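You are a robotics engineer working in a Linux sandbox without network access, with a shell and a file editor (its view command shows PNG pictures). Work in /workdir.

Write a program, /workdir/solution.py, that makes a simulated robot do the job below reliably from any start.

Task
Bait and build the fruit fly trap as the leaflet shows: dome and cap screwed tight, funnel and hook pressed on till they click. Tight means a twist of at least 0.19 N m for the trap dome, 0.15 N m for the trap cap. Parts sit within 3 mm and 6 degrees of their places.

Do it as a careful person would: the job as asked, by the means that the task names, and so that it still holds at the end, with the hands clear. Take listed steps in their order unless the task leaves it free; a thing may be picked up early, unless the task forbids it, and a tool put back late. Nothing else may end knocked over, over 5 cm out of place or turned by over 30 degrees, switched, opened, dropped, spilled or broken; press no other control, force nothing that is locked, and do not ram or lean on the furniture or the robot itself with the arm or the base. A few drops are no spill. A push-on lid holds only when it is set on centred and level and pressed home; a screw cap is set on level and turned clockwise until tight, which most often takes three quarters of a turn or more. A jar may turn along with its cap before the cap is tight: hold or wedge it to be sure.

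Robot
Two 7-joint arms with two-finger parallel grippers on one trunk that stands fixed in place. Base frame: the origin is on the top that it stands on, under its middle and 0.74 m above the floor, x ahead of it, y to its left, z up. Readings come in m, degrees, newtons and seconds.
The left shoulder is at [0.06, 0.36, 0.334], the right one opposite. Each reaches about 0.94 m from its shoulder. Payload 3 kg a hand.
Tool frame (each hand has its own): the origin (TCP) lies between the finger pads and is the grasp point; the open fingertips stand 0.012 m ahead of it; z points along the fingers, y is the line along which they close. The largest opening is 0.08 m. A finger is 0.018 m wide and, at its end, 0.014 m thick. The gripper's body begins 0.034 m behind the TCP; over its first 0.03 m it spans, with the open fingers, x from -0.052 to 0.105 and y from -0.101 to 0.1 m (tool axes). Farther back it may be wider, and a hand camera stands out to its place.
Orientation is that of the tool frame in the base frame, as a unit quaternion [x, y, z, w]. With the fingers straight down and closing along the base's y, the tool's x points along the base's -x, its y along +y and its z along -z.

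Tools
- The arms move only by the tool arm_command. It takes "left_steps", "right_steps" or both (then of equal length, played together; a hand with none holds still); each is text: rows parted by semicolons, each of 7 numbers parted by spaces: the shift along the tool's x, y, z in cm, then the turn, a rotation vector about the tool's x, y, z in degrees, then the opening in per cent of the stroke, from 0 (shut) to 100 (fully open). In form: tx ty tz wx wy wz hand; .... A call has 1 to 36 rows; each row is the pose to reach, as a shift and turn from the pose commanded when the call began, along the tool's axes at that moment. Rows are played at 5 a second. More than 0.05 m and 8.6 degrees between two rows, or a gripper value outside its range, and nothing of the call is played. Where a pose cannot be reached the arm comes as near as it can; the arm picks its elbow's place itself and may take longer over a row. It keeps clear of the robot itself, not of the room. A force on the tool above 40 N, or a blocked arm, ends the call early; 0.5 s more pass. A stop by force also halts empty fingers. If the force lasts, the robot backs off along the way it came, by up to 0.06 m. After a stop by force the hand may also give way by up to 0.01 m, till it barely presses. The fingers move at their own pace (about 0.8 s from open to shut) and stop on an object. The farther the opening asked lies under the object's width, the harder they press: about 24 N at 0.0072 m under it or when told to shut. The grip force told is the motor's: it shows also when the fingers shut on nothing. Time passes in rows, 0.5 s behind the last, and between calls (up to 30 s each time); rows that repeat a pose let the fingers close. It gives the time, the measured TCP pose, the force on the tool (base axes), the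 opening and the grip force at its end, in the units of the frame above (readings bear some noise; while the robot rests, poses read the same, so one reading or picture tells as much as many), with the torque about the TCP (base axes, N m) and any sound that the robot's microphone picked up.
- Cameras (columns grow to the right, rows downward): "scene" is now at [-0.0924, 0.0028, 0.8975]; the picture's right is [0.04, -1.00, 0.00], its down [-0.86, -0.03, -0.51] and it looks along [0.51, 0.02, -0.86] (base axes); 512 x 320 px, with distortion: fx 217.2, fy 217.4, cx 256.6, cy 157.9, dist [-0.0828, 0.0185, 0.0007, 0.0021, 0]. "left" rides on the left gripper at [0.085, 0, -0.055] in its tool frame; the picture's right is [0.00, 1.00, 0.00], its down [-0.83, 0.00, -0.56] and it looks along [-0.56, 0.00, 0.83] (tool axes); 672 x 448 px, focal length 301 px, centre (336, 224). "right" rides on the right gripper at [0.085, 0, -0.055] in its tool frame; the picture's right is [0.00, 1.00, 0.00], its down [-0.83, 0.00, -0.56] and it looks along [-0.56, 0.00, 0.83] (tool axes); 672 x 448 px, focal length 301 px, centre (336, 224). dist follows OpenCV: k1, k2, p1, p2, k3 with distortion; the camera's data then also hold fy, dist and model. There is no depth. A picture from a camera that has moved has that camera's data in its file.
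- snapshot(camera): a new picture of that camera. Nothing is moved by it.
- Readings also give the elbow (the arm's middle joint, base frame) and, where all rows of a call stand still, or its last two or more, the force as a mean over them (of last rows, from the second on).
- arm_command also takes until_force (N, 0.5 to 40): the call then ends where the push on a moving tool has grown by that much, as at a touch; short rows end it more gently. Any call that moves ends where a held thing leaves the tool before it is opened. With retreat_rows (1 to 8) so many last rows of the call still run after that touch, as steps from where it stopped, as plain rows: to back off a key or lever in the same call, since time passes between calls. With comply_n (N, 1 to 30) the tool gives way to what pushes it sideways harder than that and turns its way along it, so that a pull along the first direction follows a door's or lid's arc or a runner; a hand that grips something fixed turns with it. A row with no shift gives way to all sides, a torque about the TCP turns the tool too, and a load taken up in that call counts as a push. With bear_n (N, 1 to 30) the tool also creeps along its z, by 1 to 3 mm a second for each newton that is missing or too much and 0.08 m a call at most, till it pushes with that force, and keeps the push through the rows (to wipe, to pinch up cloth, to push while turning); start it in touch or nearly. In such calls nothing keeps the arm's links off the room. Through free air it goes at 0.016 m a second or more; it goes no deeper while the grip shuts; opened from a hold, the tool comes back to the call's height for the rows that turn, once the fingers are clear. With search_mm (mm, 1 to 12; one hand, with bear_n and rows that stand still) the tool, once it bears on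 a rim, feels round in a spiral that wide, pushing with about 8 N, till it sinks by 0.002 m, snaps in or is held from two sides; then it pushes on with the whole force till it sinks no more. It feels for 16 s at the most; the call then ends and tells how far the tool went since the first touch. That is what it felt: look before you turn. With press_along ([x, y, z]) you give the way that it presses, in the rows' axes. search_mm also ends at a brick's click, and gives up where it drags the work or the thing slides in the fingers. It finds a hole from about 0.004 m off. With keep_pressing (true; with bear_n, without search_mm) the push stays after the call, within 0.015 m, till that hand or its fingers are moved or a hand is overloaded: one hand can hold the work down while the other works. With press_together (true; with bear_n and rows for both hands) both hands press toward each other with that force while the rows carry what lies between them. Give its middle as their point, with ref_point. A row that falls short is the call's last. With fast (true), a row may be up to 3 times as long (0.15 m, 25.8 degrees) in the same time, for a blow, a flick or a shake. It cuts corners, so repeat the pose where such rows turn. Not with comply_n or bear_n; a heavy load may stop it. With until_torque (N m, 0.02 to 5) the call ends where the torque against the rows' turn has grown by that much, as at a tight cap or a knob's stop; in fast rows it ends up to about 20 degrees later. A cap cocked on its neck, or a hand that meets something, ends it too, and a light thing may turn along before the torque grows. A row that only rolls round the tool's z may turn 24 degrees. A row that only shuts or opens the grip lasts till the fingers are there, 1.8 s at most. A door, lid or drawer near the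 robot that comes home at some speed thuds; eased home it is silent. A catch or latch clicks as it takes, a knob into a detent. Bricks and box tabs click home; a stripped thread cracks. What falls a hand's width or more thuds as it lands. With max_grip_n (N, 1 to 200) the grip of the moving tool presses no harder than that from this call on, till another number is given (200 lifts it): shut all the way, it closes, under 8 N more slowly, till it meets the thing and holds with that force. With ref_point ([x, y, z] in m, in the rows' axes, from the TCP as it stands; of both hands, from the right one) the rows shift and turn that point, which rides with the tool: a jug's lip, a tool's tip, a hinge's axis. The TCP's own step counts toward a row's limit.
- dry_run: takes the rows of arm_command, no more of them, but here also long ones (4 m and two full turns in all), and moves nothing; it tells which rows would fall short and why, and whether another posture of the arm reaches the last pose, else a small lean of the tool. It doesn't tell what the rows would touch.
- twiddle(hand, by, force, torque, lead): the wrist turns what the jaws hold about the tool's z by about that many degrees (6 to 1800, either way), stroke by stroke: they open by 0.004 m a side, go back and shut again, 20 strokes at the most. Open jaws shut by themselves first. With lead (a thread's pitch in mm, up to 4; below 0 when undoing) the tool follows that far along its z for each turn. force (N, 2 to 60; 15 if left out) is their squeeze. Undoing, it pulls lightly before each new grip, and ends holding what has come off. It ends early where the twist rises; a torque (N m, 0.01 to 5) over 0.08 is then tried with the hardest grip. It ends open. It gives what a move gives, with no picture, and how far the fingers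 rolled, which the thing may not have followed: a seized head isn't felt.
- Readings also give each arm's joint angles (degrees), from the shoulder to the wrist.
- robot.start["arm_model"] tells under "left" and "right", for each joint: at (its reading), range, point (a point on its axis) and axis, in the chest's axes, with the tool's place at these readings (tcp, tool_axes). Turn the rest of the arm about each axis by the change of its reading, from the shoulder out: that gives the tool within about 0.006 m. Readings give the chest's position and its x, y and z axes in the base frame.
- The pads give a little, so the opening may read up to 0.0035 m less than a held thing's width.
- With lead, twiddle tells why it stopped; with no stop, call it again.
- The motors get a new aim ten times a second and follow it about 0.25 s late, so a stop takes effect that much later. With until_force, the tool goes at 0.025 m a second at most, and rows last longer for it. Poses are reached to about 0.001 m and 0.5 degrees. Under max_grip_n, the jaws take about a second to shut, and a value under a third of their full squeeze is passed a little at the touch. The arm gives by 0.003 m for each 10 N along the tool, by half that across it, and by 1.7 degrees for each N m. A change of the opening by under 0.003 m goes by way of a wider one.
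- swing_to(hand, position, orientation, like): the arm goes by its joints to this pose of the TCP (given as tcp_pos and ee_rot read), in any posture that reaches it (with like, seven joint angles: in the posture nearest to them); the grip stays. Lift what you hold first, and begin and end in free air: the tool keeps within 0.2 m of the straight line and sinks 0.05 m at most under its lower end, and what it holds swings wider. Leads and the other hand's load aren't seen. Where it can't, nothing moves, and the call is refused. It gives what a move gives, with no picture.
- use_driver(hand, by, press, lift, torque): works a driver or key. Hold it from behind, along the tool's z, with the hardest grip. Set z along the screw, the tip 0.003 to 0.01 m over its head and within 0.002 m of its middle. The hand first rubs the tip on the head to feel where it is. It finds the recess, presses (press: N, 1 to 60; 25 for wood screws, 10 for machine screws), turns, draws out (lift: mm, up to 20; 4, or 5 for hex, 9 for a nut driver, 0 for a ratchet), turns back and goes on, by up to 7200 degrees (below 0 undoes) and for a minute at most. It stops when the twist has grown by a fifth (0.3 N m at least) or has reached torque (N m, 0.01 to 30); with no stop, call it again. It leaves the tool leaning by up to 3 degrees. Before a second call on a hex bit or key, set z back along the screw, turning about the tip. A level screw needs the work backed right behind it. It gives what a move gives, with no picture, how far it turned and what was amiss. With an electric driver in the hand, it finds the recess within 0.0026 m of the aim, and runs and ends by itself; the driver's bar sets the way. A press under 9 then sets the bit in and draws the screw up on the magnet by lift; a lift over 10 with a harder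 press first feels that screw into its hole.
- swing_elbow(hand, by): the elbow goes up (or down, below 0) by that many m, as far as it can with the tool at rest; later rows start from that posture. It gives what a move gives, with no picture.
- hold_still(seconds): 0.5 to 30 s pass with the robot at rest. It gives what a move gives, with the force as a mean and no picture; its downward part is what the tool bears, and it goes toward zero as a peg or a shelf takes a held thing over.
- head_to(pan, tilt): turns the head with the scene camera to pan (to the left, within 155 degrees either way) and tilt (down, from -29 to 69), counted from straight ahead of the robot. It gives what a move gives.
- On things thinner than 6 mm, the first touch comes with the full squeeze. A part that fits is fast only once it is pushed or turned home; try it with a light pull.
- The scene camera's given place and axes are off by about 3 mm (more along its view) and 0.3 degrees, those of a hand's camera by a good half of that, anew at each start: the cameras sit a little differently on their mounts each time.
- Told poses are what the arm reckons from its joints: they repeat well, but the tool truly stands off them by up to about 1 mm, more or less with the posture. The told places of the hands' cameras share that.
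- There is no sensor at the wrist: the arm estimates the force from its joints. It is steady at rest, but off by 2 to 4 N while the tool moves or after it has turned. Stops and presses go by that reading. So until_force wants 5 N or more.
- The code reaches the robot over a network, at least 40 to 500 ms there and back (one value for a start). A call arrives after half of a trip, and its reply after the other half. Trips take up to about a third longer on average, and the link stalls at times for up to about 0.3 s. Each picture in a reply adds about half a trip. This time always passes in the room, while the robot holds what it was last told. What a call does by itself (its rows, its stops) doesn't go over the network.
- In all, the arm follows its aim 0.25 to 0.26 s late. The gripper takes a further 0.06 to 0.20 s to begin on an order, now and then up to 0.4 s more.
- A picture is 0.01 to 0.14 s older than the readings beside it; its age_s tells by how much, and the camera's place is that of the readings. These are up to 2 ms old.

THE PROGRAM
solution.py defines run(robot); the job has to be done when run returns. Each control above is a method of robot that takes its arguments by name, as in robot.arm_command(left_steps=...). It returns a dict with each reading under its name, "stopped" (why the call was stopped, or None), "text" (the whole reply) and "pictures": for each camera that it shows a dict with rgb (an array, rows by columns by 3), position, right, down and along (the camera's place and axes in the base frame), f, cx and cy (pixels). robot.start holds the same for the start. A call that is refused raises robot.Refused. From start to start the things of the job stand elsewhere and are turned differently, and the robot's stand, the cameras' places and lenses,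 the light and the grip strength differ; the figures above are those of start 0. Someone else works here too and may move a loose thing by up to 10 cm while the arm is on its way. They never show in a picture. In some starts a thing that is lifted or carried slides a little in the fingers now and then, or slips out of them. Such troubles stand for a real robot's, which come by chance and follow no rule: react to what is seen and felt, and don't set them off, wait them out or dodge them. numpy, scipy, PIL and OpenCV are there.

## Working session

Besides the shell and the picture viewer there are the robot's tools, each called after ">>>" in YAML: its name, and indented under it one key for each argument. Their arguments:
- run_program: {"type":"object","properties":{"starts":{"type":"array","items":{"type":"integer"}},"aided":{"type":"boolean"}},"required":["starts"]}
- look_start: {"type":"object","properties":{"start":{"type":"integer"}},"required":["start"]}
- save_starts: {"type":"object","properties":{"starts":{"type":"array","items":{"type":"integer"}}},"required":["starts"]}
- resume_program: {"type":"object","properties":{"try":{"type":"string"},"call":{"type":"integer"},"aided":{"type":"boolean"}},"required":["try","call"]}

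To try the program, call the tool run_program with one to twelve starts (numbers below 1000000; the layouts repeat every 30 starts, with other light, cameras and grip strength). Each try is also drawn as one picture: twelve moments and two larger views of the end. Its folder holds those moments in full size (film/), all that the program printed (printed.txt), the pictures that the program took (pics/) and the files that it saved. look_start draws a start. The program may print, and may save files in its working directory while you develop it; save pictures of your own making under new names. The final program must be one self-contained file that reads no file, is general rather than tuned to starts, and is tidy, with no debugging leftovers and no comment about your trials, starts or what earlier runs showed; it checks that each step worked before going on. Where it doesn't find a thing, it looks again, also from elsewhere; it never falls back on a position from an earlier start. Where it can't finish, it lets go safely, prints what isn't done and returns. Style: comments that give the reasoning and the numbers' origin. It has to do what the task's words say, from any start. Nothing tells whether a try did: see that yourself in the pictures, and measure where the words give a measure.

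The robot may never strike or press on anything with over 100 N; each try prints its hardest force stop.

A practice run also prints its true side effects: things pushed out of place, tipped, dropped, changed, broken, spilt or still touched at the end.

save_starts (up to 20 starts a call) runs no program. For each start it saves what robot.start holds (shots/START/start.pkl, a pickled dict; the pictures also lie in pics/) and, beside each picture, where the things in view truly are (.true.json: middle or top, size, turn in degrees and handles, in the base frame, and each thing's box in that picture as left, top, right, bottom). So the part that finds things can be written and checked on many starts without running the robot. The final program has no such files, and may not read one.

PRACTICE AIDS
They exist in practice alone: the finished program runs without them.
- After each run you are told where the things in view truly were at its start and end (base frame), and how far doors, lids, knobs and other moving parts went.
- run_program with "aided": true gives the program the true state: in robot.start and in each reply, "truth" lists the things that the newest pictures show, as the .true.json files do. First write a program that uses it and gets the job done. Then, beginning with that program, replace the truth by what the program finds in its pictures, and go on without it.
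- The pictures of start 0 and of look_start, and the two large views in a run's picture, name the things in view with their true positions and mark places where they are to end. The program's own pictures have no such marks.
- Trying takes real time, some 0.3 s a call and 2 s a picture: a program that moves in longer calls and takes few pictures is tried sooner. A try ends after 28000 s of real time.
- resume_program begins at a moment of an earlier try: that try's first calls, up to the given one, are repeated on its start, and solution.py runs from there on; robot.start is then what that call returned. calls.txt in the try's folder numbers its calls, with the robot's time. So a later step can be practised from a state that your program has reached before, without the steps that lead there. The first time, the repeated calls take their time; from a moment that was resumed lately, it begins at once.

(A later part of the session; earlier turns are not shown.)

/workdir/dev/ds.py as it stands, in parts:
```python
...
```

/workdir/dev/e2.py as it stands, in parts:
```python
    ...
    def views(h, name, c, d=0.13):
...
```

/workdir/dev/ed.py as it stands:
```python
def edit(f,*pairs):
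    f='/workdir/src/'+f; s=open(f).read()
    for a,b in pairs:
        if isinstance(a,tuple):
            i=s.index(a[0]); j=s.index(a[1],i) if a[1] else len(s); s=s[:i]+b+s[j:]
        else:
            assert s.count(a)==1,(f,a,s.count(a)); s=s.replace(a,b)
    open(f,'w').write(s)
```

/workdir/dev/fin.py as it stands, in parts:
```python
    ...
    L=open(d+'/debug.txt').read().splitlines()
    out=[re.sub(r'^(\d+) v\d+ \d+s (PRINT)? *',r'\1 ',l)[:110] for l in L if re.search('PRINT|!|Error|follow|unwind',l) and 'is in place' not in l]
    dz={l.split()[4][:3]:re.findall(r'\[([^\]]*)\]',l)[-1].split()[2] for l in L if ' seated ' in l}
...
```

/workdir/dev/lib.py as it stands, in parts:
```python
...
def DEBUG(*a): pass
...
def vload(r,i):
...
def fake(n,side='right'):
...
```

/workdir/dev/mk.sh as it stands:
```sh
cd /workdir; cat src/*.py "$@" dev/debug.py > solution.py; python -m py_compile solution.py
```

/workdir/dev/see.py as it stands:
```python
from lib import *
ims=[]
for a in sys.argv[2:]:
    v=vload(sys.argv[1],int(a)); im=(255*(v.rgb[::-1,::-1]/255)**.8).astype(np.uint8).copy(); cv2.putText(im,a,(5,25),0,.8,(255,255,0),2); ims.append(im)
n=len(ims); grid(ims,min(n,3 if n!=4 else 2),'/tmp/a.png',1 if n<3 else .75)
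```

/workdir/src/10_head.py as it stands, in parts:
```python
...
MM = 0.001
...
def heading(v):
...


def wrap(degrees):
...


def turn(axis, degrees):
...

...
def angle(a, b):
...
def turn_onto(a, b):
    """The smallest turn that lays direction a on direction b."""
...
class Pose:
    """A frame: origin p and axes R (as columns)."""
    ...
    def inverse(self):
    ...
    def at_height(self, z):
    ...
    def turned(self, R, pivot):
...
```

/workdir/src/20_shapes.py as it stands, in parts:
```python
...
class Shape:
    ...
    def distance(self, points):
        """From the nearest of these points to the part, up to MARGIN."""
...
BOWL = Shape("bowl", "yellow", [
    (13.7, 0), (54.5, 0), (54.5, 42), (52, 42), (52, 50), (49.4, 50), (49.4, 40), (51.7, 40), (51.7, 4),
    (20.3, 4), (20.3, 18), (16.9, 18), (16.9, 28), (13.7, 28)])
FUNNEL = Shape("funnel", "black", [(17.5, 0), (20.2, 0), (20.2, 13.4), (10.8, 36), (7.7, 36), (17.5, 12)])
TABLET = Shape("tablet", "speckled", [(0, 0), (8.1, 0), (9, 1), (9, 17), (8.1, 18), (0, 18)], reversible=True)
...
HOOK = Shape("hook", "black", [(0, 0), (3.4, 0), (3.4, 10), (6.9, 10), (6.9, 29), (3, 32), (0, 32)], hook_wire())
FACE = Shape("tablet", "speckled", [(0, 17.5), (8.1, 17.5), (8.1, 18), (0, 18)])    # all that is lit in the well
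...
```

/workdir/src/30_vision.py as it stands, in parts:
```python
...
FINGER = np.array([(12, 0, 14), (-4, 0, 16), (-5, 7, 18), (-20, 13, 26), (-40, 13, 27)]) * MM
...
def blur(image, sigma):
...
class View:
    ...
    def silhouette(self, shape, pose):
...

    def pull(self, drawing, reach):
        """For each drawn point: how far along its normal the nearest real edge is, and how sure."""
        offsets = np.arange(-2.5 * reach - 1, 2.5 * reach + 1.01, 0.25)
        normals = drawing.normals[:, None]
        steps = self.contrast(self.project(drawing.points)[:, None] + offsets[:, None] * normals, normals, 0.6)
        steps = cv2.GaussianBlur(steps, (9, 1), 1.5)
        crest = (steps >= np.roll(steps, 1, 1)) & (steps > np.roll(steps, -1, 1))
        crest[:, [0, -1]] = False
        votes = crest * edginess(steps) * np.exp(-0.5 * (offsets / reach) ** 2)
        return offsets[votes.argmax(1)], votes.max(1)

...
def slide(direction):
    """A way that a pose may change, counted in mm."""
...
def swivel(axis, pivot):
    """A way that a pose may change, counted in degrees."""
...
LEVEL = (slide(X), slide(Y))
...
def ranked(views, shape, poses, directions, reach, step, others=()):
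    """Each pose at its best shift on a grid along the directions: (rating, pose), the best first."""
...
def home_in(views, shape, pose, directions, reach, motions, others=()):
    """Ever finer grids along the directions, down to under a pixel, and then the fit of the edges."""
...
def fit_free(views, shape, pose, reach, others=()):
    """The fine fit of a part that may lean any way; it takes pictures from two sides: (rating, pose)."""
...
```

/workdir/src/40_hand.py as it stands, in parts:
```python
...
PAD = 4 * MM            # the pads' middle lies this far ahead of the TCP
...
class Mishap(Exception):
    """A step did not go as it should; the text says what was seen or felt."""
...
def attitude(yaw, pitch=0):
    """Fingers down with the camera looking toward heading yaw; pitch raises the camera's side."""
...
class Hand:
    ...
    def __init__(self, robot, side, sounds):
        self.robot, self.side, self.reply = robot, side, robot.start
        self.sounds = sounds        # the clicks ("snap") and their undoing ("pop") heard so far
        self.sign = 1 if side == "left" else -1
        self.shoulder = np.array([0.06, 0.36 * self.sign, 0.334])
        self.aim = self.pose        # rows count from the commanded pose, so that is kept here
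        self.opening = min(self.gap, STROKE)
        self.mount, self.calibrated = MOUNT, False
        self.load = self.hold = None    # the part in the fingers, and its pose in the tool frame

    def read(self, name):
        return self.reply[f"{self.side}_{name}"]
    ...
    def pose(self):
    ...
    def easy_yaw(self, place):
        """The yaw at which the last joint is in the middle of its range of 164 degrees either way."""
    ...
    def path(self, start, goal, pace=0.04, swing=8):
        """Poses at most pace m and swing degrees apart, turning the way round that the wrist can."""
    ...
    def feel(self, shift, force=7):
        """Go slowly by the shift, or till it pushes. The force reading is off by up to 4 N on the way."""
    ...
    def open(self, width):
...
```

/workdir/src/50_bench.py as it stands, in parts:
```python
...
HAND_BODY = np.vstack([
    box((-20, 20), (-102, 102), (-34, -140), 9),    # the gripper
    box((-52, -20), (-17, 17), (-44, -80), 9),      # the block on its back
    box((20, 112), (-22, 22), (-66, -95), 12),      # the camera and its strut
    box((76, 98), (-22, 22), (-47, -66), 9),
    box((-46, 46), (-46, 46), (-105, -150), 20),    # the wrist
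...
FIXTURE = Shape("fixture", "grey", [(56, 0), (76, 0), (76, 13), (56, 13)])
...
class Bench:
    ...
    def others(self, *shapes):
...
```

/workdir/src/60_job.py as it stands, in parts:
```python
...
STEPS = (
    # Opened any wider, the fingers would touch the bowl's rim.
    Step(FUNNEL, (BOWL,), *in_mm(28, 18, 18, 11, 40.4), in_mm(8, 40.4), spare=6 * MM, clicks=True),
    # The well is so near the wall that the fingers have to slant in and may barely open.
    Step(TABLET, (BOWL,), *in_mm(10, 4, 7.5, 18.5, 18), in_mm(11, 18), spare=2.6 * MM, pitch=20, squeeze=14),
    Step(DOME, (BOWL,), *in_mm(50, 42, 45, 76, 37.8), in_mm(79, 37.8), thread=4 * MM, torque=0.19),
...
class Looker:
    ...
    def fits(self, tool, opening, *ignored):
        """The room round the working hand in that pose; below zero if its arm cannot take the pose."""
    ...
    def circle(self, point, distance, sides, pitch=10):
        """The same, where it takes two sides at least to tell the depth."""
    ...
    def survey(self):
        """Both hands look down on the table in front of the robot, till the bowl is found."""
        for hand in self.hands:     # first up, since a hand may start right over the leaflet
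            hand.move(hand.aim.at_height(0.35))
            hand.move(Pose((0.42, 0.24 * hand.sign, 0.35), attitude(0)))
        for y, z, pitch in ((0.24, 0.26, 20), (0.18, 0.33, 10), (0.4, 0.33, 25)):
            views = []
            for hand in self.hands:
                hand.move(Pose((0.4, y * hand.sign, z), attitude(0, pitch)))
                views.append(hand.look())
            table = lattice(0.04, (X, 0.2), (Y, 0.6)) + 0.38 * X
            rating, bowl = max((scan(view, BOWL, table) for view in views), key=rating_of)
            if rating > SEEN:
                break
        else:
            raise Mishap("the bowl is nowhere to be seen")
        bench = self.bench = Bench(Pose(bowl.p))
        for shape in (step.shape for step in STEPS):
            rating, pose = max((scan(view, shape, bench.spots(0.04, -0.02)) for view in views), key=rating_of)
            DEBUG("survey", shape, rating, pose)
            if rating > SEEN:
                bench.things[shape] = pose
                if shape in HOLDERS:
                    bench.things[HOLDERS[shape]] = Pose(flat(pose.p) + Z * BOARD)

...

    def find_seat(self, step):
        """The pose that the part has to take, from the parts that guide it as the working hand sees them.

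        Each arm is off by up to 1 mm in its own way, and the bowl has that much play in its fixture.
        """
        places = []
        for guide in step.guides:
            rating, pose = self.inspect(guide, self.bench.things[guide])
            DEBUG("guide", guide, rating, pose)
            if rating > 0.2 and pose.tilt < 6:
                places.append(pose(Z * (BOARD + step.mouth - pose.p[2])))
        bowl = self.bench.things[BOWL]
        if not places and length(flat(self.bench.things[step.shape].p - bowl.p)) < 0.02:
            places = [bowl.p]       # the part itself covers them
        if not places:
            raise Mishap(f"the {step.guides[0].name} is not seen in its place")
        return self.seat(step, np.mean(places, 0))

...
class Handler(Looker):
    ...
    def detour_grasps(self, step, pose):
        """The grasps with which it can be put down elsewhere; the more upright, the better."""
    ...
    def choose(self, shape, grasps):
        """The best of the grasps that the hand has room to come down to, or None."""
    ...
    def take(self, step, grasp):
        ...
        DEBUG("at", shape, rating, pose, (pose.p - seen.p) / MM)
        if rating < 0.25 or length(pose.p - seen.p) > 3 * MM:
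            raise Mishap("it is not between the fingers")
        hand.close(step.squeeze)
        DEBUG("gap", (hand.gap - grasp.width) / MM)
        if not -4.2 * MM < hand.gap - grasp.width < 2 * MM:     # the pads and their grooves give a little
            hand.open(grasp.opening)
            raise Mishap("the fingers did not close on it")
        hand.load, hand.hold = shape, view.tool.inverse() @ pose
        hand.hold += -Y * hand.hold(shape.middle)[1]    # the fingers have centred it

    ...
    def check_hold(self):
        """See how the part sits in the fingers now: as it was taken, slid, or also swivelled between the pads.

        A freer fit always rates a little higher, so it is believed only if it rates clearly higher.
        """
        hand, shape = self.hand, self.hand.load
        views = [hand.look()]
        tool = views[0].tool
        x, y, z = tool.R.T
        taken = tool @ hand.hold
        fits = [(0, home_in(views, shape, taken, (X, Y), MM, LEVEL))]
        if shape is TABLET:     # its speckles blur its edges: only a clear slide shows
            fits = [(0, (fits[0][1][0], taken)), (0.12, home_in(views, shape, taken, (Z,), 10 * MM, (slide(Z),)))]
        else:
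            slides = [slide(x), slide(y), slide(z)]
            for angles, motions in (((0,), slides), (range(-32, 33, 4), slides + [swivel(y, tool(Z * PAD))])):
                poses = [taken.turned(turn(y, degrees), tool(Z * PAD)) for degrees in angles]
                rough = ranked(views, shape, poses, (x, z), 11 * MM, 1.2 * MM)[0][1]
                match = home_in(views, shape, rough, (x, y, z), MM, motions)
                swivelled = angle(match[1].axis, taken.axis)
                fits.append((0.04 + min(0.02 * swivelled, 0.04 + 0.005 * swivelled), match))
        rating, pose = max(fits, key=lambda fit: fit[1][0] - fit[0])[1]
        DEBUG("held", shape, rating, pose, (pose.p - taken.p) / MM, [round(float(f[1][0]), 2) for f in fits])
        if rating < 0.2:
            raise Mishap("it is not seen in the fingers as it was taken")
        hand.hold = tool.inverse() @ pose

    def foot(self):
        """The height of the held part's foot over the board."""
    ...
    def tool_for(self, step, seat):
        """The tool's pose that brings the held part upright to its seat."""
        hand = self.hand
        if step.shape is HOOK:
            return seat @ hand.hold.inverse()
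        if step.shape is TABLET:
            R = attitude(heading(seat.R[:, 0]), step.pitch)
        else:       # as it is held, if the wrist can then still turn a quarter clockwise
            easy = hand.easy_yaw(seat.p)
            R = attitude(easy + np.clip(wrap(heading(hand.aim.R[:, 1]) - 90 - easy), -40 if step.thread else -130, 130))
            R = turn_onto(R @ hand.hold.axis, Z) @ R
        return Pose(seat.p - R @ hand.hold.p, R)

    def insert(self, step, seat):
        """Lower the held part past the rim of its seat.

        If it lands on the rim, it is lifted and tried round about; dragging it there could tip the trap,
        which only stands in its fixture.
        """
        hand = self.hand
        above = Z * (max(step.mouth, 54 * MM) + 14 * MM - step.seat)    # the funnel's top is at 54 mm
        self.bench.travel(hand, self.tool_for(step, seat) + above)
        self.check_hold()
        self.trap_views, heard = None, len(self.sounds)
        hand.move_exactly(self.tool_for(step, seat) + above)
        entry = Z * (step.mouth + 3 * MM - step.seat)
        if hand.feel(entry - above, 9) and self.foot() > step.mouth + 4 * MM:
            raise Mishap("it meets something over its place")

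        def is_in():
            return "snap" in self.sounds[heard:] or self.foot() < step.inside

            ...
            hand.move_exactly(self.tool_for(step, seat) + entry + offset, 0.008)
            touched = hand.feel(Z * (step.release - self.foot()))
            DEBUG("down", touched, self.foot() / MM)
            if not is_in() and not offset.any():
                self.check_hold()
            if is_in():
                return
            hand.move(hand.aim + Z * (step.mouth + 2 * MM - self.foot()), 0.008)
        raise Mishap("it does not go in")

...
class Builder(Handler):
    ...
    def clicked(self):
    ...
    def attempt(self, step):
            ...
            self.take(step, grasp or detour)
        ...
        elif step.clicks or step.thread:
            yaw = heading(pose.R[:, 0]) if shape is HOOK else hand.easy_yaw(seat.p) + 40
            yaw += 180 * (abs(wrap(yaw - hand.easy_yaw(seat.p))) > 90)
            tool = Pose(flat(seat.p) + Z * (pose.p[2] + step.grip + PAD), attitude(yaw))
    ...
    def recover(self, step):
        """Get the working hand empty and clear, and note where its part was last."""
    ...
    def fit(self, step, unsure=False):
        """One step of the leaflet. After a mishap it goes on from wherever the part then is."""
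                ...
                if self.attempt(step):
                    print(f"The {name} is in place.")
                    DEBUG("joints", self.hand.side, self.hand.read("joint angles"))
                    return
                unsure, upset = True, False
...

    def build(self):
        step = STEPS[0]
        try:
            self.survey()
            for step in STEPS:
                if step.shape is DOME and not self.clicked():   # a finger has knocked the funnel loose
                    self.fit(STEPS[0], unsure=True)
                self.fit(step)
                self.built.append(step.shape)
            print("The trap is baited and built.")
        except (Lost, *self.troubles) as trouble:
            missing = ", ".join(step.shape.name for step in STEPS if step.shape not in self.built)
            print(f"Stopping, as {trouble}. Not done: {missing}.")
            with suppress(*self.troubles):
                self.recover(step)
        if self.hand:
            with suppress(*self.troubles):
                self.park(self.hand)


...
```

>>> run_program:
  starts: [31,38,39]
  aided: true

```text
start 31: the program ran to its end; ended at 856 s after 500 calls; force stops 0; side effects: none; picture: runs/027_start31/film.png
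truly, at the start (base frame, m): yeast tablet middle [0.405, 0.2, 0.017], turned -90.0 degrees; lure basket middle [0.305, -0.11, 0.033], turned -90.0 degrees; lure stick middle [0.405, -0.11, 0.031], turned -90.0 degrees; entry funnel middle [0.305, 0.2, 0.026], turned -90.0 degrees; trap dome middle [0.385, 0.33, 0.052], turned -90.0 degrees; trap cap middle [0.325, -0.21, 0.027], turned -90.0 degrees; hanging hook middle [0.425, -0.23, 0.051], turned -90.0 degrees; fly trap leaflet middle [0.643, 0.047, 0.133], turned -91.0 degrees; trap bowl middle [0.345, 0.04, 0.033], turned -90.0 degrees; fly trap board middle [0.345, 0.04, 0.01], turned -90.0 degrees; orange t-shirt middle [0.643, 0.674, 0.05], its own corners (two of the hem, then the upper outer ends) [[0.74, 0.632, 0.006], [0.709, 0.65, 0.005], [0.74, 0.714, 0.034], [0.739, 0.7, 0.008]], the middle of its top edge [0.587, 0.695, 0.085], 12% lying open
truly, at the end (base frame, m): yeast tablet middle [0.308, 0.038, 0.021], turned 60.0 degrees; entry funnel middle [0.345, 0.04, 0.044], turned -88.0 degrees; trap dome middle [0.345, 0.04, 0.094], turned -96.0 degrees; trap cap middle [0.345, 0.04, 0.147], turned -179.0 degrees; hanging hook middle [0.345, 0.04, 0.197], turned -90.0 degrees; folded orange t-shirt middle [0.343, 0.658, 0.029], turned -89.0 degrees; folded orange t-shirt middle [0.337, 0.663, 0.01], turned -91.0 degrees; orange t-shirt middle [0.643, 0.674, 0.05], its own corners (two of the hem, then the upper outer ends) [[0.74, 0.632, 0.006], [0.709, 0.65, 0.005], [0.74, 0.714, 0.034], [0.739, 0.7, 0.008]], the middle of its top edge [0.587, 0.695, 0.085], 12% lying open; laundry tub middle [0.639, 0.68, 0.04], turned -90.0 degrees

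start 38: the program ran to its end; ended at 589 s after 258 calls; force stops 0; side effects: none; picture: runs/027_start38/film.png
truly, at the start (base frame, m): yeast tablet middle [0.405, 0.2, 0.017], turned -90.0 degrees; lure basket middle [0.305, -0.11, 0.033], turned -90.0 degrees; lure stick middle [0.405, -0.11, 0.031], turned -90.0 degrees; entry funnel middle [0.305, 0.2, 0.026], turned -90.0 degrees; trap dome middle [0.385, 0.33, 0.052], turned -90.0 degrees; trap cap middle [0.325, -0.21, 0.027], turned -90.0 degrees; hanging hook middle [0.425, -0.23, 0.051], turned -90.0 degrees; fly trap leaflet middle [0.639, -0.022, 0.133], turned -90.0 degrees; orange t-shirt middle [0.643, 0.674, 0.05], its own corners (two of the hem, then the upper outer ends) [[0.74, 0.632, 0.006], [0.709, 0.65, 0.005], [0.74, 0.714, 0.034], [0.739, 0.7, 0.008]], the middle of its top edge [0.587, 0.695, 0.085], 12% lying open
truly, at the end (base frame, m): yeast tablet middle [0.405, 0.2, 0.017], turned -90.0 degrees; lure basket middle [0.305, -0.11, 0.033], turned -90.0 degrees; lure stick middle [0.405, -0.11, 0.031], turned -90.0 degrees; entry funnel middle [0.375, 0.048, 0.036], turned -80.0 degrees; trap dome middle [0.385, 0.33, 0.052], turned -90.0 degrees; trap cap middle [0.325, -0.21, 0.027], turned -90.0 degrees; hanging hook middle [0.425, -0.23, 0.051], turned -90.0 degrees; folded orange t-shirt middle [0.343, 0.658, 0.029], turned -89.0 degrees; folded orange t-shirt middle [0.337, 0.663, 0.01], turned -91.0 degrees; orange t-shirt middle [0.643, 0.674, 0.05], its own corners (two of the hem, then the upper outer ends) [[0.74, 0.632, 0.006], [0.709, 0.65, 0.005], [0.74, 0.714, 0.034], [0.739, 0.7, 0.008]], the middle of its top edge [0.587, 0.695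, 0.085], 12% lying open; laundry tub middle [0.639, 0.68, 0.04], turned -90.0 degrees

start 39: the program ran to its end; ended at 1073 s after 559 calls; force stops 0; side effects: none; picture: runs/027_start39/film.png
truly, at the start (base frame, m): lure basket middle [0.305, -0.11, 0.033], turned -90.0 degrees; lure stick middle [0.405, -0.11, 0.031], turned -90.0 degrees; entry funnel middle [0.305, 0.2, 0.026], turned -90.0 degrees; trap dome middle [0.385, 0.33, 0.052], turned -90.0 degrees; trap cap middle [0.325, -0.21, 0.027], turned -90.0 degrees; hanging hook middle [0.425, -0.23, 0.051], turned -90.0 degrees; fly trap leaflet middle [0.648, 0.042, 0.133], turned -90.0 degrees; trap bowl middle [0.345, 0.04, 0.033], turned -90.0 degrees
truly, at the end (base frame, m): yeast tablet middle [0.308, 0.04, 0.024], turned 81.0 degrees; entry funnel middle [0.345, 0.04, 0.044], turned 89.0 degrees; trap dome middle [0.345, 0.04, 0.094], turned -2.0 degrees; trap cap middle [0.345, 0.04, 0.147], turned 180.0 degrees; hanging hook middle [0.345, 0.04, 0.197], turned -90.0 degrees; folded orange t-shirt middle [0.344, 0.658, 0.029], turned -89.0 degrees; folded orange t-shirt middle [0.338, 0.663, 0.01], turned -91.0 degrees; orange t-shirt middle [0.644, 0.674, 0.05], its own corners (two of the hem, then the upper outer ends) [[0.741, 0.631, 0.006], [0.709, 0.649, 0.005], [0.74, 0.714, 0.034], [0.739, 0.7, 0.008]], the middle of its top edge [0.587, 0.694, 0.085], 12% lying open; laundry tub middle [0.639, 0.68, 0.04], turned -90.0 degrees
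```

```bash
cd /workdir && for s in 31 38 39; do echo == $s; grep -E 'PRINT|!|Error|(measure|seated) (fun|dom|cap)' runs/027_start$s/debug.txt | grep -v "is in place" | sed -E 's/  +/ /g; s/\[ /[/g; s/ [0-9]+s / /; s/([0-9]{2,})\.[0-9]*/\1/g' | cut -c1-110 | head -20; done
```

```text
== 31
34 v6 PRINT The funnel: left on the rim for the test.
45 v8 seated funnel 0.57 [344 39 27] ERR[-0.5 -0.1 0.1] [-0.2 -0.1 1.1] 0.82
66 v12 seated funnel 0.58 [344 39 25] ERR[-0.4 -0.2 -0.5] [-0. -0.2 -0.5] 0.72
70 v13 PRINT The tablet: it is not where it was.
170 v32 PRINT The dome: left on the rim for the test.
181 v34 seated dome 0.48 [347 38 54] ERR[-2.1 2.5 -0.2] ttilt 4 [2.2 -1.3 4.9] 0.40
295 v38 seated dome 0.65 [345 41 49] ERR[0.2 0.1 -0.3] [-0.4 1.3 -0.2] 0.20
378 v50 PRINT The cap: left on the rim for the test.
389 v52 seated cap 0.82 [345 41 131] ERR[0.1 0.2 -0.3] [-0.4 1.4 3.7] 0.31
441 v56 seated cap 0.82 [345 40 128] ERR[0.1 0.4 0.1] [-0.3 -0.8 0.1] 0.19
499 v66 PRINT The trap is baited and built.
== 38
34 v6 PRINT The funnel: left on the rim for the test.
45 v8 seated funnel 0.19 [352 43 29] tilt 1 ERR[-22 -4.3 11] ttilt 72 [7.6 3.2 3.2] 1.25
54 v11 measure funnel 0.35 [371 47 35] tilt 113 ERR[-19 -4.7 -7.1] ttilt 72 14
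54 v11 PRINT The funnel: the hand has no room to take it.
65 v13 seated funnel 0.20 [352 43 28] tilt 1 ERR[-22 -4.3 10] ttilt 72 [7.5 3.2 2.9] 1.02
74 v16 measure funnel 0.35 [371 47 35] tilt 113 ERR[-19 -5. -7.1] ttilt 72 15
74 v16 PRINT The funnel: the hand has no room to take it.
85 v18 seated funnel 0.20 [352 43 28] tilt 1 ERR[-22 -4.3 10] ttilt 72 [7.3 3.2 2.5] 1.35
94 v21 measure funnel 0.35 [371 47 35] tilt 113 ERR[-19 -5. -7.1] ttilt 72 15
94 v21 PRINT The funnel: the hand has no room to take it.
105 v23 seated funnel 0.19 [352 43 29 ] tilt 1 ERR[-22 -4.3 11 ] ttilt 72 [7.4 3.3 3. ] 1.04
114 v26 measure funnel 0.36 [371 47 35] tilt 113 ERR[-19 -4.9 -7.1] ttilt 72 15
114 v26 PRINT The funnel: the hand has no room to take it.
125 v28 seated funnel 0.19 [351 43 29] tilt 2 ERR[-23 -4.4 11] ttilt 72 [6.4 3.4 3.1] 1.57
134 v31 measure funnel 0.35 [371 47 35] tilt 113 ERR[-19 -5. -7.1] ttilt 72 15
134 v31 PRINT The funnel: the hand has no room to take it.
145 v33 seated funnel 0.20 [352 43 29 ] tilt 1 ERR[-22 -4.3 11 ] ttilt 72 [7.2 3.3 3. ] 1.20
154 v36 measure funnel 0.37 [371 47 35] tilt 113 ERR[-19 -5. -7.1] ttilt 72 15
154 v36 PRINT The funnel: the hand has no room to take it.
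165 v38 seated funnel 0.19 [351 43 29] tilt 1 ERR[-22 -4.2 11] ttilt 72 [6.9 3.4 3.4] 1.07
== 39
37 v6 PRINT The funnel: left on the rim for the test.
48 v8 seated funnel 0.24 [345 36 22] tilt 2 ERR[4.6 4. -8.2] ttilt 20 [0.1 -3.6 -3.2] 2.04
57 v11 measure funnel 0.57 [343 37 32] tilt 20 ERR[-0.2 -0.1 0.3] ttilt 20 -125
90 v17 measure funnel 0.60 [314 218 8. ] ERR[-0.1 -0. 0. ] -0.05
124 v22 seated funnel 0.37 [345 40 26] tilt 1 ERR[0.4 0. 0.5] [0.9 0.3 0.5] 1.06
150 v26 PRINT The tablet: it is not seen in the fingers as it was taken.
152 v26 ! ['heard: pop']
211 v37 seated funnel 0.55 [347 39 25] ERR[0.8 0.5 -0.7] [2.2 -0.4 -0.7] 0.94
233 v41 seated funnel 0.41 [345 38 26] tilt 1 ERR[-0.1 -0.1 0.3] [-0.5 -0.7 0.3] 1.01
263 v46 PRINT The dome: left on the rim for the test.
274 v48 seated dome 0.48 [343 36 54] ERR[1.8 1.4 -0.7] ttilt 4 [-1.2 -2.2 4.4] 0.51
356 v52 seated dome 0.67 [345 40 49] ERR[0.4 -0.3 -0.2] [0.4 1.8 -0.1] 0.14
435 v64 PRINT The cap: left on the rim for the test.
446 v66 seated cap 0.82 [345 40 131] ERR[0.1 0.6 -0.2] [0.1 1.5 3.8] 0.14
500 v70 seated cap 0.82 [344 40 128] ERR[-0.4 0.6 0.2] [-1. 0.2 0.2] 0.14
558 v80 PRINT The trap is baited and built.
```

```bash
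cd /workdir && awk '$1>=124 && $1<=236' runs/027_start39/debug.txt | grep -vE "unw|joints|dry" | sed -E 's/  +/ /g; s/\[ /[/g; s/ [0-9]+s / /' | cut -c1-140; cd dev; python see.py 027_start39 25 26 33 34
```

```text
124 v22 seated funnel 0.37 [345.8 40.1 26.5] tilt 1 ERR[0.4 0. 0.5] [0.9 0.3 0.5] 1.06
124 v22 PRINT The funnel is in place.
124 v22 guide bowl 0.79 [345.5 39.9 8. ] ERR[0.5 -0. 0. ]
128 v23 over tablet 0.73 [404.7 199.8 8. ] ERR[-0.3 -0.2 0. ] yaw -15.00 pitch 20.00 48.00
134 v24 at tablet 0.74 [404.3 199.9 8. ] ERR[-0.7 -0.1 0. ] [-0.4 0.1 0. ]
135 v24 gap -1.00
138 v25 held tablet 0.69 [310. 40.7 76.9] ERR[-0.9 -0.2 -0.1] ttilt 1 [0. 0. 0.] [0.69, 0.58]
149 v25 down False 9.38
150 v26 held tablet 0.00 [308.8 40.1 17.4] ERR[-1.2 0.1 1.4] ttilt 1 [0. 0. 0.] [0.0, 0.0]
150 v26 PRINT The tablet: it is not seen in the fingers as it was taken.
152 v26 ! ['heard: pop']
153 v27 held tablet 0.00 [310.1 39.4 36.2] ERR[-0.8 0.4 0.2] [0. 0. 0.] [0.0, 0.1]
154 v27 put [341.6 167. 28. ] tilt 160 -240.00 0.18
173 v30 measure tablet 0.64 [344.9 161.2 8. ] ERR[-0.1 0.2 0. ] 0.09
180 v32 guide bowl 0.77 [345.4 39.4 8.1] ERR[0.4 -0.5 0.1]
184 v33 over tablet 0.62 [344.9 160.9 8. ] ERR[-0.1 -0.1 0. ] yaw 45.00 pitch 20.00 48.00
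189 v34 at tablet 0.62 [344.4 160.8 8. ] ERR[-0.6 -0.2 0. ] [-0.4 -0.1 0. ]
190 v34 gap -1.00
193 v35 held tablet 0.52 [309.2 39.8 75.7] ERR[-0.8 -0.3 -0.3] [0. 0. 0.] [0.52, 0.51]
201 v35 down False 7.88
211 v37 seated tablet 0.56 [311. 39.9 11. ] ERR[0. -0.1 -1. ] [1.6 0.2 -1. ] 0.00
211 v37 PRINT The tablet is in place.
211 v37 seated funnel 0.55 [347.1 39.4 25.3] ERR[0.8 0.5 -0.7] [2.2 -0.4 -0.7] 0.94
211 v37 guide bowl 0.78 [345.7 39.5 7.9] ERR[-0.3 -0.4 -0.1]
215 v38 over funnel 0.45 [346.7 39.5 25.3] ERR[0.4 0.6 -0.7] yaw -220.56 pitch 0.00 46.40
221 v39 at funnel 0.65 [346.9 39.9 25.3] ERR[0.6 1. -0.7] [0.2 0.4 0. ]
222 v39 gap -0.40
223 v39 press 17.32 True
233 v41 seated funnel 0.41 [345.2 38.9 26.3] tilt 1 ERR[-0.1 -0.1 0.3] [-0.5 -0.7 0.3] 1.01
233 v41 PRINT The funnel is in place.
```

View /tmp/a.png

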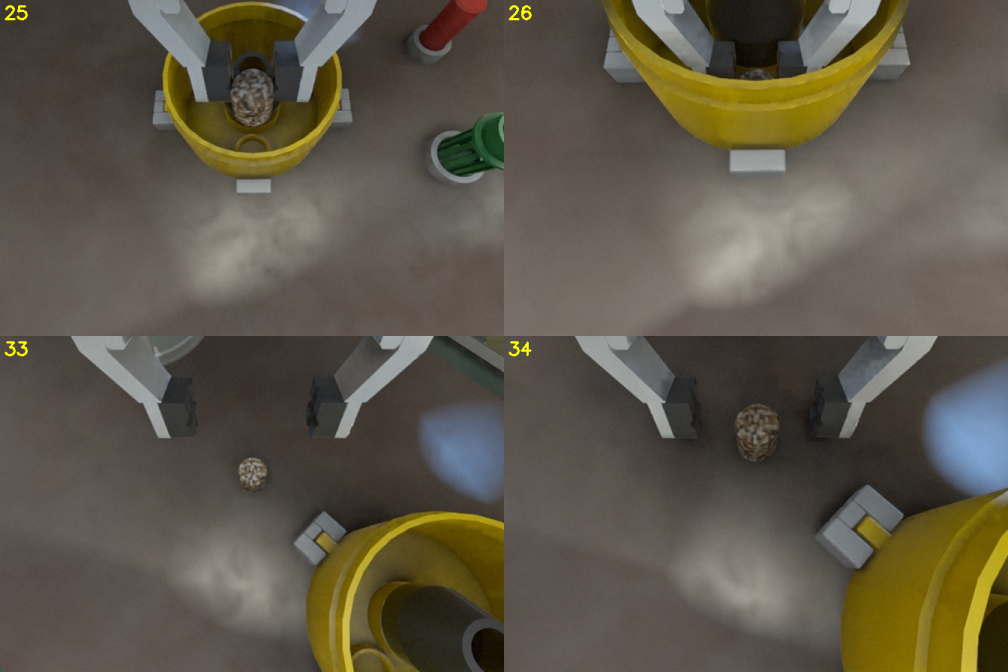

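```bash
cd /workdir/dev && cat > /tmp/t.py <<'E'
from lib import *
def fing(opening,hw=9):
    rows=np.linspace(12*MM,-34*MM,93); inner,outer=(np.interp(-rows,-FINGER[:,0],FINGER[:,k]) for k in (1,2))
    return np.vstack([[(x*(hw if z>-.005 else 10)*MM,s*(opening/2+y),z) for z,a,b in zip(rows,inner,outer) for y in (a,b) for x in (-1,1) for s in (-1,1)],HAND_BODY])
print('pitch off grip rel | funnel(shut) rim(open) body')
for pitch,off,grip,rel in [(20,6.5,18.5,7.5),(20,5,18.5,7.5),(17,6.5,18.5,7.5),(14,6.5,18.5,7.5),(20,6.5,20.5,7.5),(17,5.5,20.5,7.5),(14,6.5,20.5,7.5),(14,5.5,20.5,8),(20,4.5,20.5,7.5),(25,0,18.5,7.5),(30,0,18.5,7.5),(25,0,20.5,7.5),(30,-4.5,18.5,7.5),(38,-4.5,18.5,7.5)]:
    R=attitude(0,pitch); tool=Pose(np.array([-36,0,rel+grip])*MM-R@(Z*PAD+X*off*MM),R)
    P=tool(fing(.0173)); n=-len(HAND_BODY); f=FUNNEL.distance(P[:n]-Z*.018); b=min(FUNNEL.distance(P[n:]-Z*.018),P[n:,2].min()-.05)
    P=tool(fing(.0206))[:n]; P=P[P[:,2]<.0505]; r=np.hypot(P[:,0],P[:,1]); w=np.where(P[:,2]>.04,.0494,.0517)
    print(pitch,off,grip,rel,'| %.1f %.1f %.1f'%(f/MM,(w-r).min()/MM,b/MM))
E
PYTHONPATH=.:$PYTHONPATH python /tmp/t.py; grep -h -A1 "held tablet" ../runs/02[2-7]*/debug.txt | grep -v "^--" | sed -E 's/.*ERR(\[[^]]*\]).*/\1/; s/.*down//' | paste - - | tr -s ' ' | cut -c1-40 | paste - - - 
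```

```text
pitch off grip rel | funnel(shut) rim(open) body
20 6.5 18.5 7.5 | 0.2 1.6 1.1
20 5 18.5 7.5 | 1.8 0.7 1.6
17 6.5 18.5 7.5 | 0.5 0.8 2.5
14 6.5 18.5 7.5 | 0.8 -0.1 3.5
20 6.5 20.5 7.5 | 0.2 1.9 2.8
17 5.5 20.5 7.5 | 1.2 0.5 3.9
14 6.5 20.5 7.5 | 0.8 0.4 5.1
14 5.5 20.5 8 | 1.8 -0.2 5.9
20 4.5 20.5 7.5 | 2.0 0.8 2.8
25 0 18.5 7.5 | 5.8 -1.7 -2.5
30 0 18.5 7.5 | 5.5 -1.9 -8.4
25 0 20.5 7.5 | 5.8 -1.7 -0.5
30 -4.5 18.5 7.5 | 9.2 -5.4 -6.2
38 -4.5 18.5 7.5 | 8.5 -5.3 -15.4
[-0.4 0.1 0.5]	 False 6.78	[-0.6 0.2 -0.2]	 True 6.61	[-0.3 -0.1 -0.8]	201 v37 368s put [383. 
[-0.4 0.2 1.3]	 False 8.23	[-0.6 -0.4 -0.1]	 False 7.79	[-1.4 -0.1 0.4]	244 v48 437s dry [251.3 
[-0.7 0.3 -0. ]	 False 6.97	[-1.3 0.2 0.1]	 True 7.47	[-0.2 0.1 -0.1]	 False 7.91
[-0.1 -0.2 -0.2]	 False 7.47	[-0. -0.3 -0.6]	 False 7.25	[-0.3 -0.5 -0.1]	 False 8.13
[-1.1 0.4 0.2]	 False 7.70	[-0.6 -0.4 0.3]	 False 7.75	[-0.6 0.4 0.1]	 False 7.77
[-0.8 0.3 3.2]	 True 7.71	[-0.5 -0.6 0. ]	 False 7.11	[-1.1 0.2 0.2]	 False 7.51
[-0.3 0.2 0. ]	 False 7.22	[-0.5 -0.4 -0.7]	 False 7.94	[-0.8 -0.3 0.4]	 False 7.71
[-0.8 -0.3 0.2]	 False 7.02	[-0.9 -0.2 -0.1]	 False 9.38	[-1.2 0.1 1.4]	150 v26 310s PRINT The ta
[-0.8 0.4 0.2]	154 v27 315s put [341.6 1	[-0.8 -0.3 -0.3]	 False 7.88	
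```

```bash
cd /workdir/dev && cat > /tmp/t.py <<'E'
from lib import *
b=fake(0,'right'); st=STEPS[0]
for c,h in (((337.6,69.9,36.5),106.6),((375,48,36.3),15),((315,32,36.3),195),((345,9,36.3),-90)):
    R=turn(Z,h)@turn(Y,71.5); pose=Pose(np.array(c)*MM-R@FUNNEL.middle,R); b.bench.things[FUNNEL]=pose
    d=b.choose(FUNNEL,b.detour_grasps(st,pose)); print(d and (d.opening,d.width,d.tool.axis,b.fits(d.tool,d.opening,FUNNEL)))
def same(a,b,pose,R=4):
    x,y,w,h=cv2.boundingRect(cv2.erode(a.silhouette(TABLET,pose),np.ones((19,19))))
    g=[blur(v.log.mean(2),.8)-blur(v.log.mean(2),3) for v in (a,b)]
    s=cv2.matchTemplate(g[1][y-R:y+h+R,x-R:x+w+R],g[0][y:y+h,x:x+w],cv2.TM_CCOEFF_NORMED); i=np.unravel_index(s.argmax(),s.shape)
    return round(float(s.max()),2),int(i[0]-R),int(i[1]-R)
import re
out=[]
for d in sorted(glob.glob('/workdir/runs/0[12]*')):
    r=d.split('/')[-1]
    if r<'018' or not os.path.exists(d+'/views.pkl'): continue
    L=open(d+'/debug.txt').read().splitlines(); at=None
    for l in L:
        if ' at tablet' in l: at=int(l.split()[1][1:]); p=Pose(np.array(re.findall(r'\[([^\]]*)\]',l)[0].split(),float)*MM); ly='] tilt' in l
        if ' held tablet' in l and at and not ly:
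            a,c=vload(r,at),vload(r,int(l.split()[1][1:])); out.append(f"{r[:3]}/{r[9:]} {same(a,c,p)[0]} {same(a,c,p,25)}"); at=None
    _V=globals()['vload'].__globals__['_V']; _V.clear()
print('; '.join(out))
E
PYTHONPATH=.:$PYTHONPATH python /tmp/t.py
```

```text
None
None
None
None
018/10 0.91 (0.91, -2, -1); 018/11 0.97 (0.97, 1, 0); 018/12 0.98 (0.98, 0, 0); 018/13 0.91 (0.91, 0, -2); 018/14 0.94 (0.94, 0, 0); 018/15 0.93 (0.93, 0, 2); 019/3 0.94 (0.94, 0, -1); 019/4 0.94 (0.94, 0, 0); 020/10 0.31 (0.31, 1, -2); 020/11 0.94 (0.94, 1, 1); 020/12 0.93 (0.93, 1, 0); 021/14 0.97 (0.97, 1, -1); 022/14 0.96 (0.96, 0, -1); 022/15 0.92 (0.92, 2, 1); 023/13 0.9 (0.9, -3, -1); 023/14 0.94 (0.94, 0, -1); 023/16 0.93 (0.93, 0, -1); 025/16 0.89 (0.89, 1, -2); 025/17 0.96 (0.96, 0, 0); 025/18 0.91 (0.91, 1, -2); 025/19 0.93 (0.93, 1, 1); 025/30 0.94 (0.94, 1, -1); 025/31 0.97 (0.97, 0, -1); 025/32 0.93 (0.93, 0, 0); 025/33 0.94 (0.94, 0, 0); 025/34 0.36 (0.75, -6, 0); 025/35 0.94 (0.94, 0, 0); 025/36 0.96 (0.96, 1, 0); 025/37 0.92 (0.92, 1, 0); 026/31 0.96 (0.96, 0, 1); 026/38 0.91 (0.91, -1, 3); 027/31 0.93 (0.93, 0, 1); 027/39 0.93 (0.93, 0, 2); 027/39 0.97 (0.97, 0, 1)
```

```bash
cd /workdir/dev && python - <<'E'
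from ed import edit
edit('30_vision.py',("    def pull(self, drawing, reach):",'''    def likeness(self, earlier, shape, pose):
        """From -1 to 1, how well the part's pattern matches that in an earlier picture, within 4 pixels."""
        x, y, w, h = cv2.boundingRect(cv2.erode(self.silhouette(shape, pose), np.ones((19, 19))))
        now, then = (blur(view.log.mean(2), 0.8) - blur(view.log.mean(2), 3) for view in (self, earlier))
        around = then[y - 4:y + h + 4, x - 4:x + w + 4]
        return cv2.matchTemplate(around, now[y:y + h, x:x + w], cv2.TM_CCOEFF_NORMED).max()

    def pull(self, drawing, reach):'''))
edit('40_hand.py',("        self.load = self.hold = None    # the part in the fingers, and its pose in the tool frame\n","        self.load = self.hold = None    # the part in the fingers, and its pose in the tool frame\n        self.grasp_view = None          # the picture from just before the fingers closed on it\n"))
edit('60_job.py',
("        hand.load, hand.hold = shape, view.tool.inverse() @ pose\n","        hand.load, hand.hold, hand.grasp_view = shape, view.tool.inverse() @ pose, view\n"),
(("        fits = [(0, home_in(views, shape, taken","        rating, pose = max(fits, key"),'''        if shape is TABLET:     # its speckles blur its edges, but they show any slide: 0.9 without, 0.35 with
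            DEBUG("held", shape, views[0].likeness(hand.grasp_view, shape, taken), taken, [0, 0, 0])
            if views[0].likeness(hand.grasp_view, shape, taken) < 0.6:
                raise Mishap("it has slid in the fingers")
            return
        fits = [(0, home_in(views, shape, taken, (X, Y), MM, LEVEL))]
        slides = [slide(x), slide(y), slide(z)]
        for angles, motions in (((0,), slides), (range(-32, 33, 4), slides + [swivel(y, tool(Z * PAD))])):
            poses = [taken.turned(turn(y, degrees), tool(Z * PAD)) for degrees in angles]
            rough = ranked(views, shape, poses, (x, z), 11 * MM, 1.2 * MM)[0][1]
            match = home_in(views, shape, rough, (x, y, z), MM, motions)
            swivelled = angle(match[1].axis, taken.axis)
            fits.append((0.04 + min(0.02 * swivelled, 0.04 + 0.005 * swivelled), match))
'''),
(("        if step.shape is TABLET:\n            R = attitude","        return Pose(seat.p - R @ hand.hold.p"),'''        if step.shape is TABLET:    # half of its play in the well keeps the fingers 1 mm off the funnel
            R, seat = attitude(heading(seat.R[:, 0]), step.pitch), seat @ Pose(-0.8 * MM * X)
        else:       # as it is held, if the wrist can then still turn a quarter clockwise
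            easy = hand.easy_yaw(seat.p)
            R = attitude(easy + np.clip(wrap(heading(hand.aim.R[:, 1]) - 90 - easy), -40 if step.thread else -130, 130))
            R = turn_onto(R @ hand.hold.axis, Z) @ R
'''),
(("            touched = hand.feel(Z * (step.release","            if is_in():\n                return"),'''            touched = hand.feel(Z * (step.release - self.foot()))
            if not touched and not is_in():     # rubbing has held the arm back
                hand.feel(Z * (step.release - self.foot()))
            DEBUG("down", touched, self.foot() / MM)
            if not is_in() and not offset.any() and step.shape is not TABLET:   # the bowl's wall hides that
                self.check_hold()
'''),
(("        bench = self.bench\n        if self.trap_views is None:","    def find_seat"),'''        bench, others = self.bench, self.bench.others(shape, FIXTURE)
        if shape is TABLET:     # the bowl's wall hides it from one side
            views = self.circle(expected(Z * shape.height), 0.15, (110, 0, -110))
            return home_in(views, FACE, expected, (X, Y, Z), reach, (*LEVEL, slide(Z)), others)
        if self.trap_views is None:
            top = max([expected.p[2] + shape.height] + [bench.things[part].p[2] + part.height for part in self.built])
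            self.trap_views = self.circle(bench.things[BOWL].at_height(top - 0.02).p, 0.16, (45, 125))
        return fit_free(self.trap_views, shape, expected, reach, others)

'''),
("""            yaw = heading(pose.R[:, 0]) if shape is HOOK else hand.easy_yaw(seat.p) + 40
""","""            # Flat on the hook's bow, to either side of the tablet, or ready for a clockwise stroke.
            yaw = heading((pose if shape is HOOK else seat).R[:, 0]) if step.clicks else hand.easy_yaw(seat.p) + 40
"""),
("""                    self.fit(STEPS[0], unsure=True)
""","""                    self.fit(STEPS[0], unsure=True)
                    self.fit(STEPS[1], unsure=True)
"""))
E
cd ..; sh dev/mk.sh; sed -n '/def attempt/,/def recover/p' src/60_job.py
```

```text
    def attempt(self, step):
        """Go on with a step from where its part is. False if that only moved it to a better place."""
        shape, bench = step.shape, self.bench
        pose = bench.things[shape]
        self.employ(pose.p)
        hand, seat = self.hand, self.find_seat(step)
        placed = length(flat(pose(shape.middle) - seat.p)) < 4.5 * MM and pose.tilt < 7
        placed = placed and pose.p[2] - BOARD < max(step.release + 2 * MM, step.seat + 5 * MM * step.clicks)
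        if not placed:
            grasp = self.choose(shape, self.direct_grasps(step, pose, seat))
            detour = None if grasp else self.choose(shape, self.detour_grasps(step, pose))
            if not grasp and not detour:
                raise Mishap("the hand has no room to take it")
            self.take(step, grasp or detour)
            self.lift()
            if detour:
                self.put_down(step)
                return False
            self.insert(step, seat)
        elif step.clicks or step.thread:
            # Flat on the hook's bow, to either side of the tablet, or ready for a clockwise stroke.
            yaw = heading((pose if shape is HOOK else seat).R[:, 0]) if step.clicks else hand.easy_yaw(seat.p) + 40
            yaw += 180 * (abs(wrap(yaw - hand.easy_yaw(seat.p))) > 90)
            tool = Pose(flat(seat.p) + Z * (pose.p[2] + step.grip + PAD), attitude(yaw))
            self.take(step, Grasp(tool, step.width, 0, step.width + step.spare))
            self.trap_views = None
        if step.clicks:
            self.press(step)
        if step.thread:
            self.screw(step, seat)
        if step.clicks or step.thread or not placed:
            self.let_go(step.width + step.spare)
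        pose = self.seated(step, seat)
        # A quarter turn short leaves a thread 0.9 mm high; if it was tightened anew, that was the measure's error.
        if pose is None or pose.p[2] - seat.p[2] > (0.9 * MM if step.thread and not placed else 3.5 * MM):
            raise Mishap("it is not seen down in its place")
        if step.clicks and not self.clicked():
            raise Mishap("it was heard to come off again")
        return True

    def recover(self, step):
```

```bash
cd /workdir/dev && python - <<'E'
from ed import edit
edit('60_job.py',
("""                    print(f"The {name} is in place.")
""","""                    print(f"The {name} is in place.")
                    self.built.append(step.shape)
"""),
(("    def build(self):","        if self.hand:\n            with suppress"),'''    def build(self):
        try:
            self.survey()
            for step in STEPS:
                self.fit(step)
                if step.shape is TABLET and not self.clicked():     # a finger has knocked the funnel loose
                    self.built = [BOWL]
                    for earlier in STEPS[:2]:
                        self.fit(earlier, unsure=True)
            print("The trap is baited and built.")
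        except (Lost, *self.troubles) as trouble:
            left = [step for step in STEPS if step.shape not in self.built]
            print(f"Stopping, as {trouble}. Not done: {', '.join(step.shape.name for step in left)}.")
            with suppress(*self.troubles):
                self.recover(left[0])
'''))
E
cd ..; sh dev/mk.sh; sed -i "s/l)\[:110\] for l in L if re.search('PRINT|!|Error|follow|unwind',l) and 'is in place' not in l\]/l)[:100] for l in L if re.search('PRINT|!|Error|follow',l) and 'is in place' not in l][:7]/" dev/fin.py
```

```text
(no output)
```

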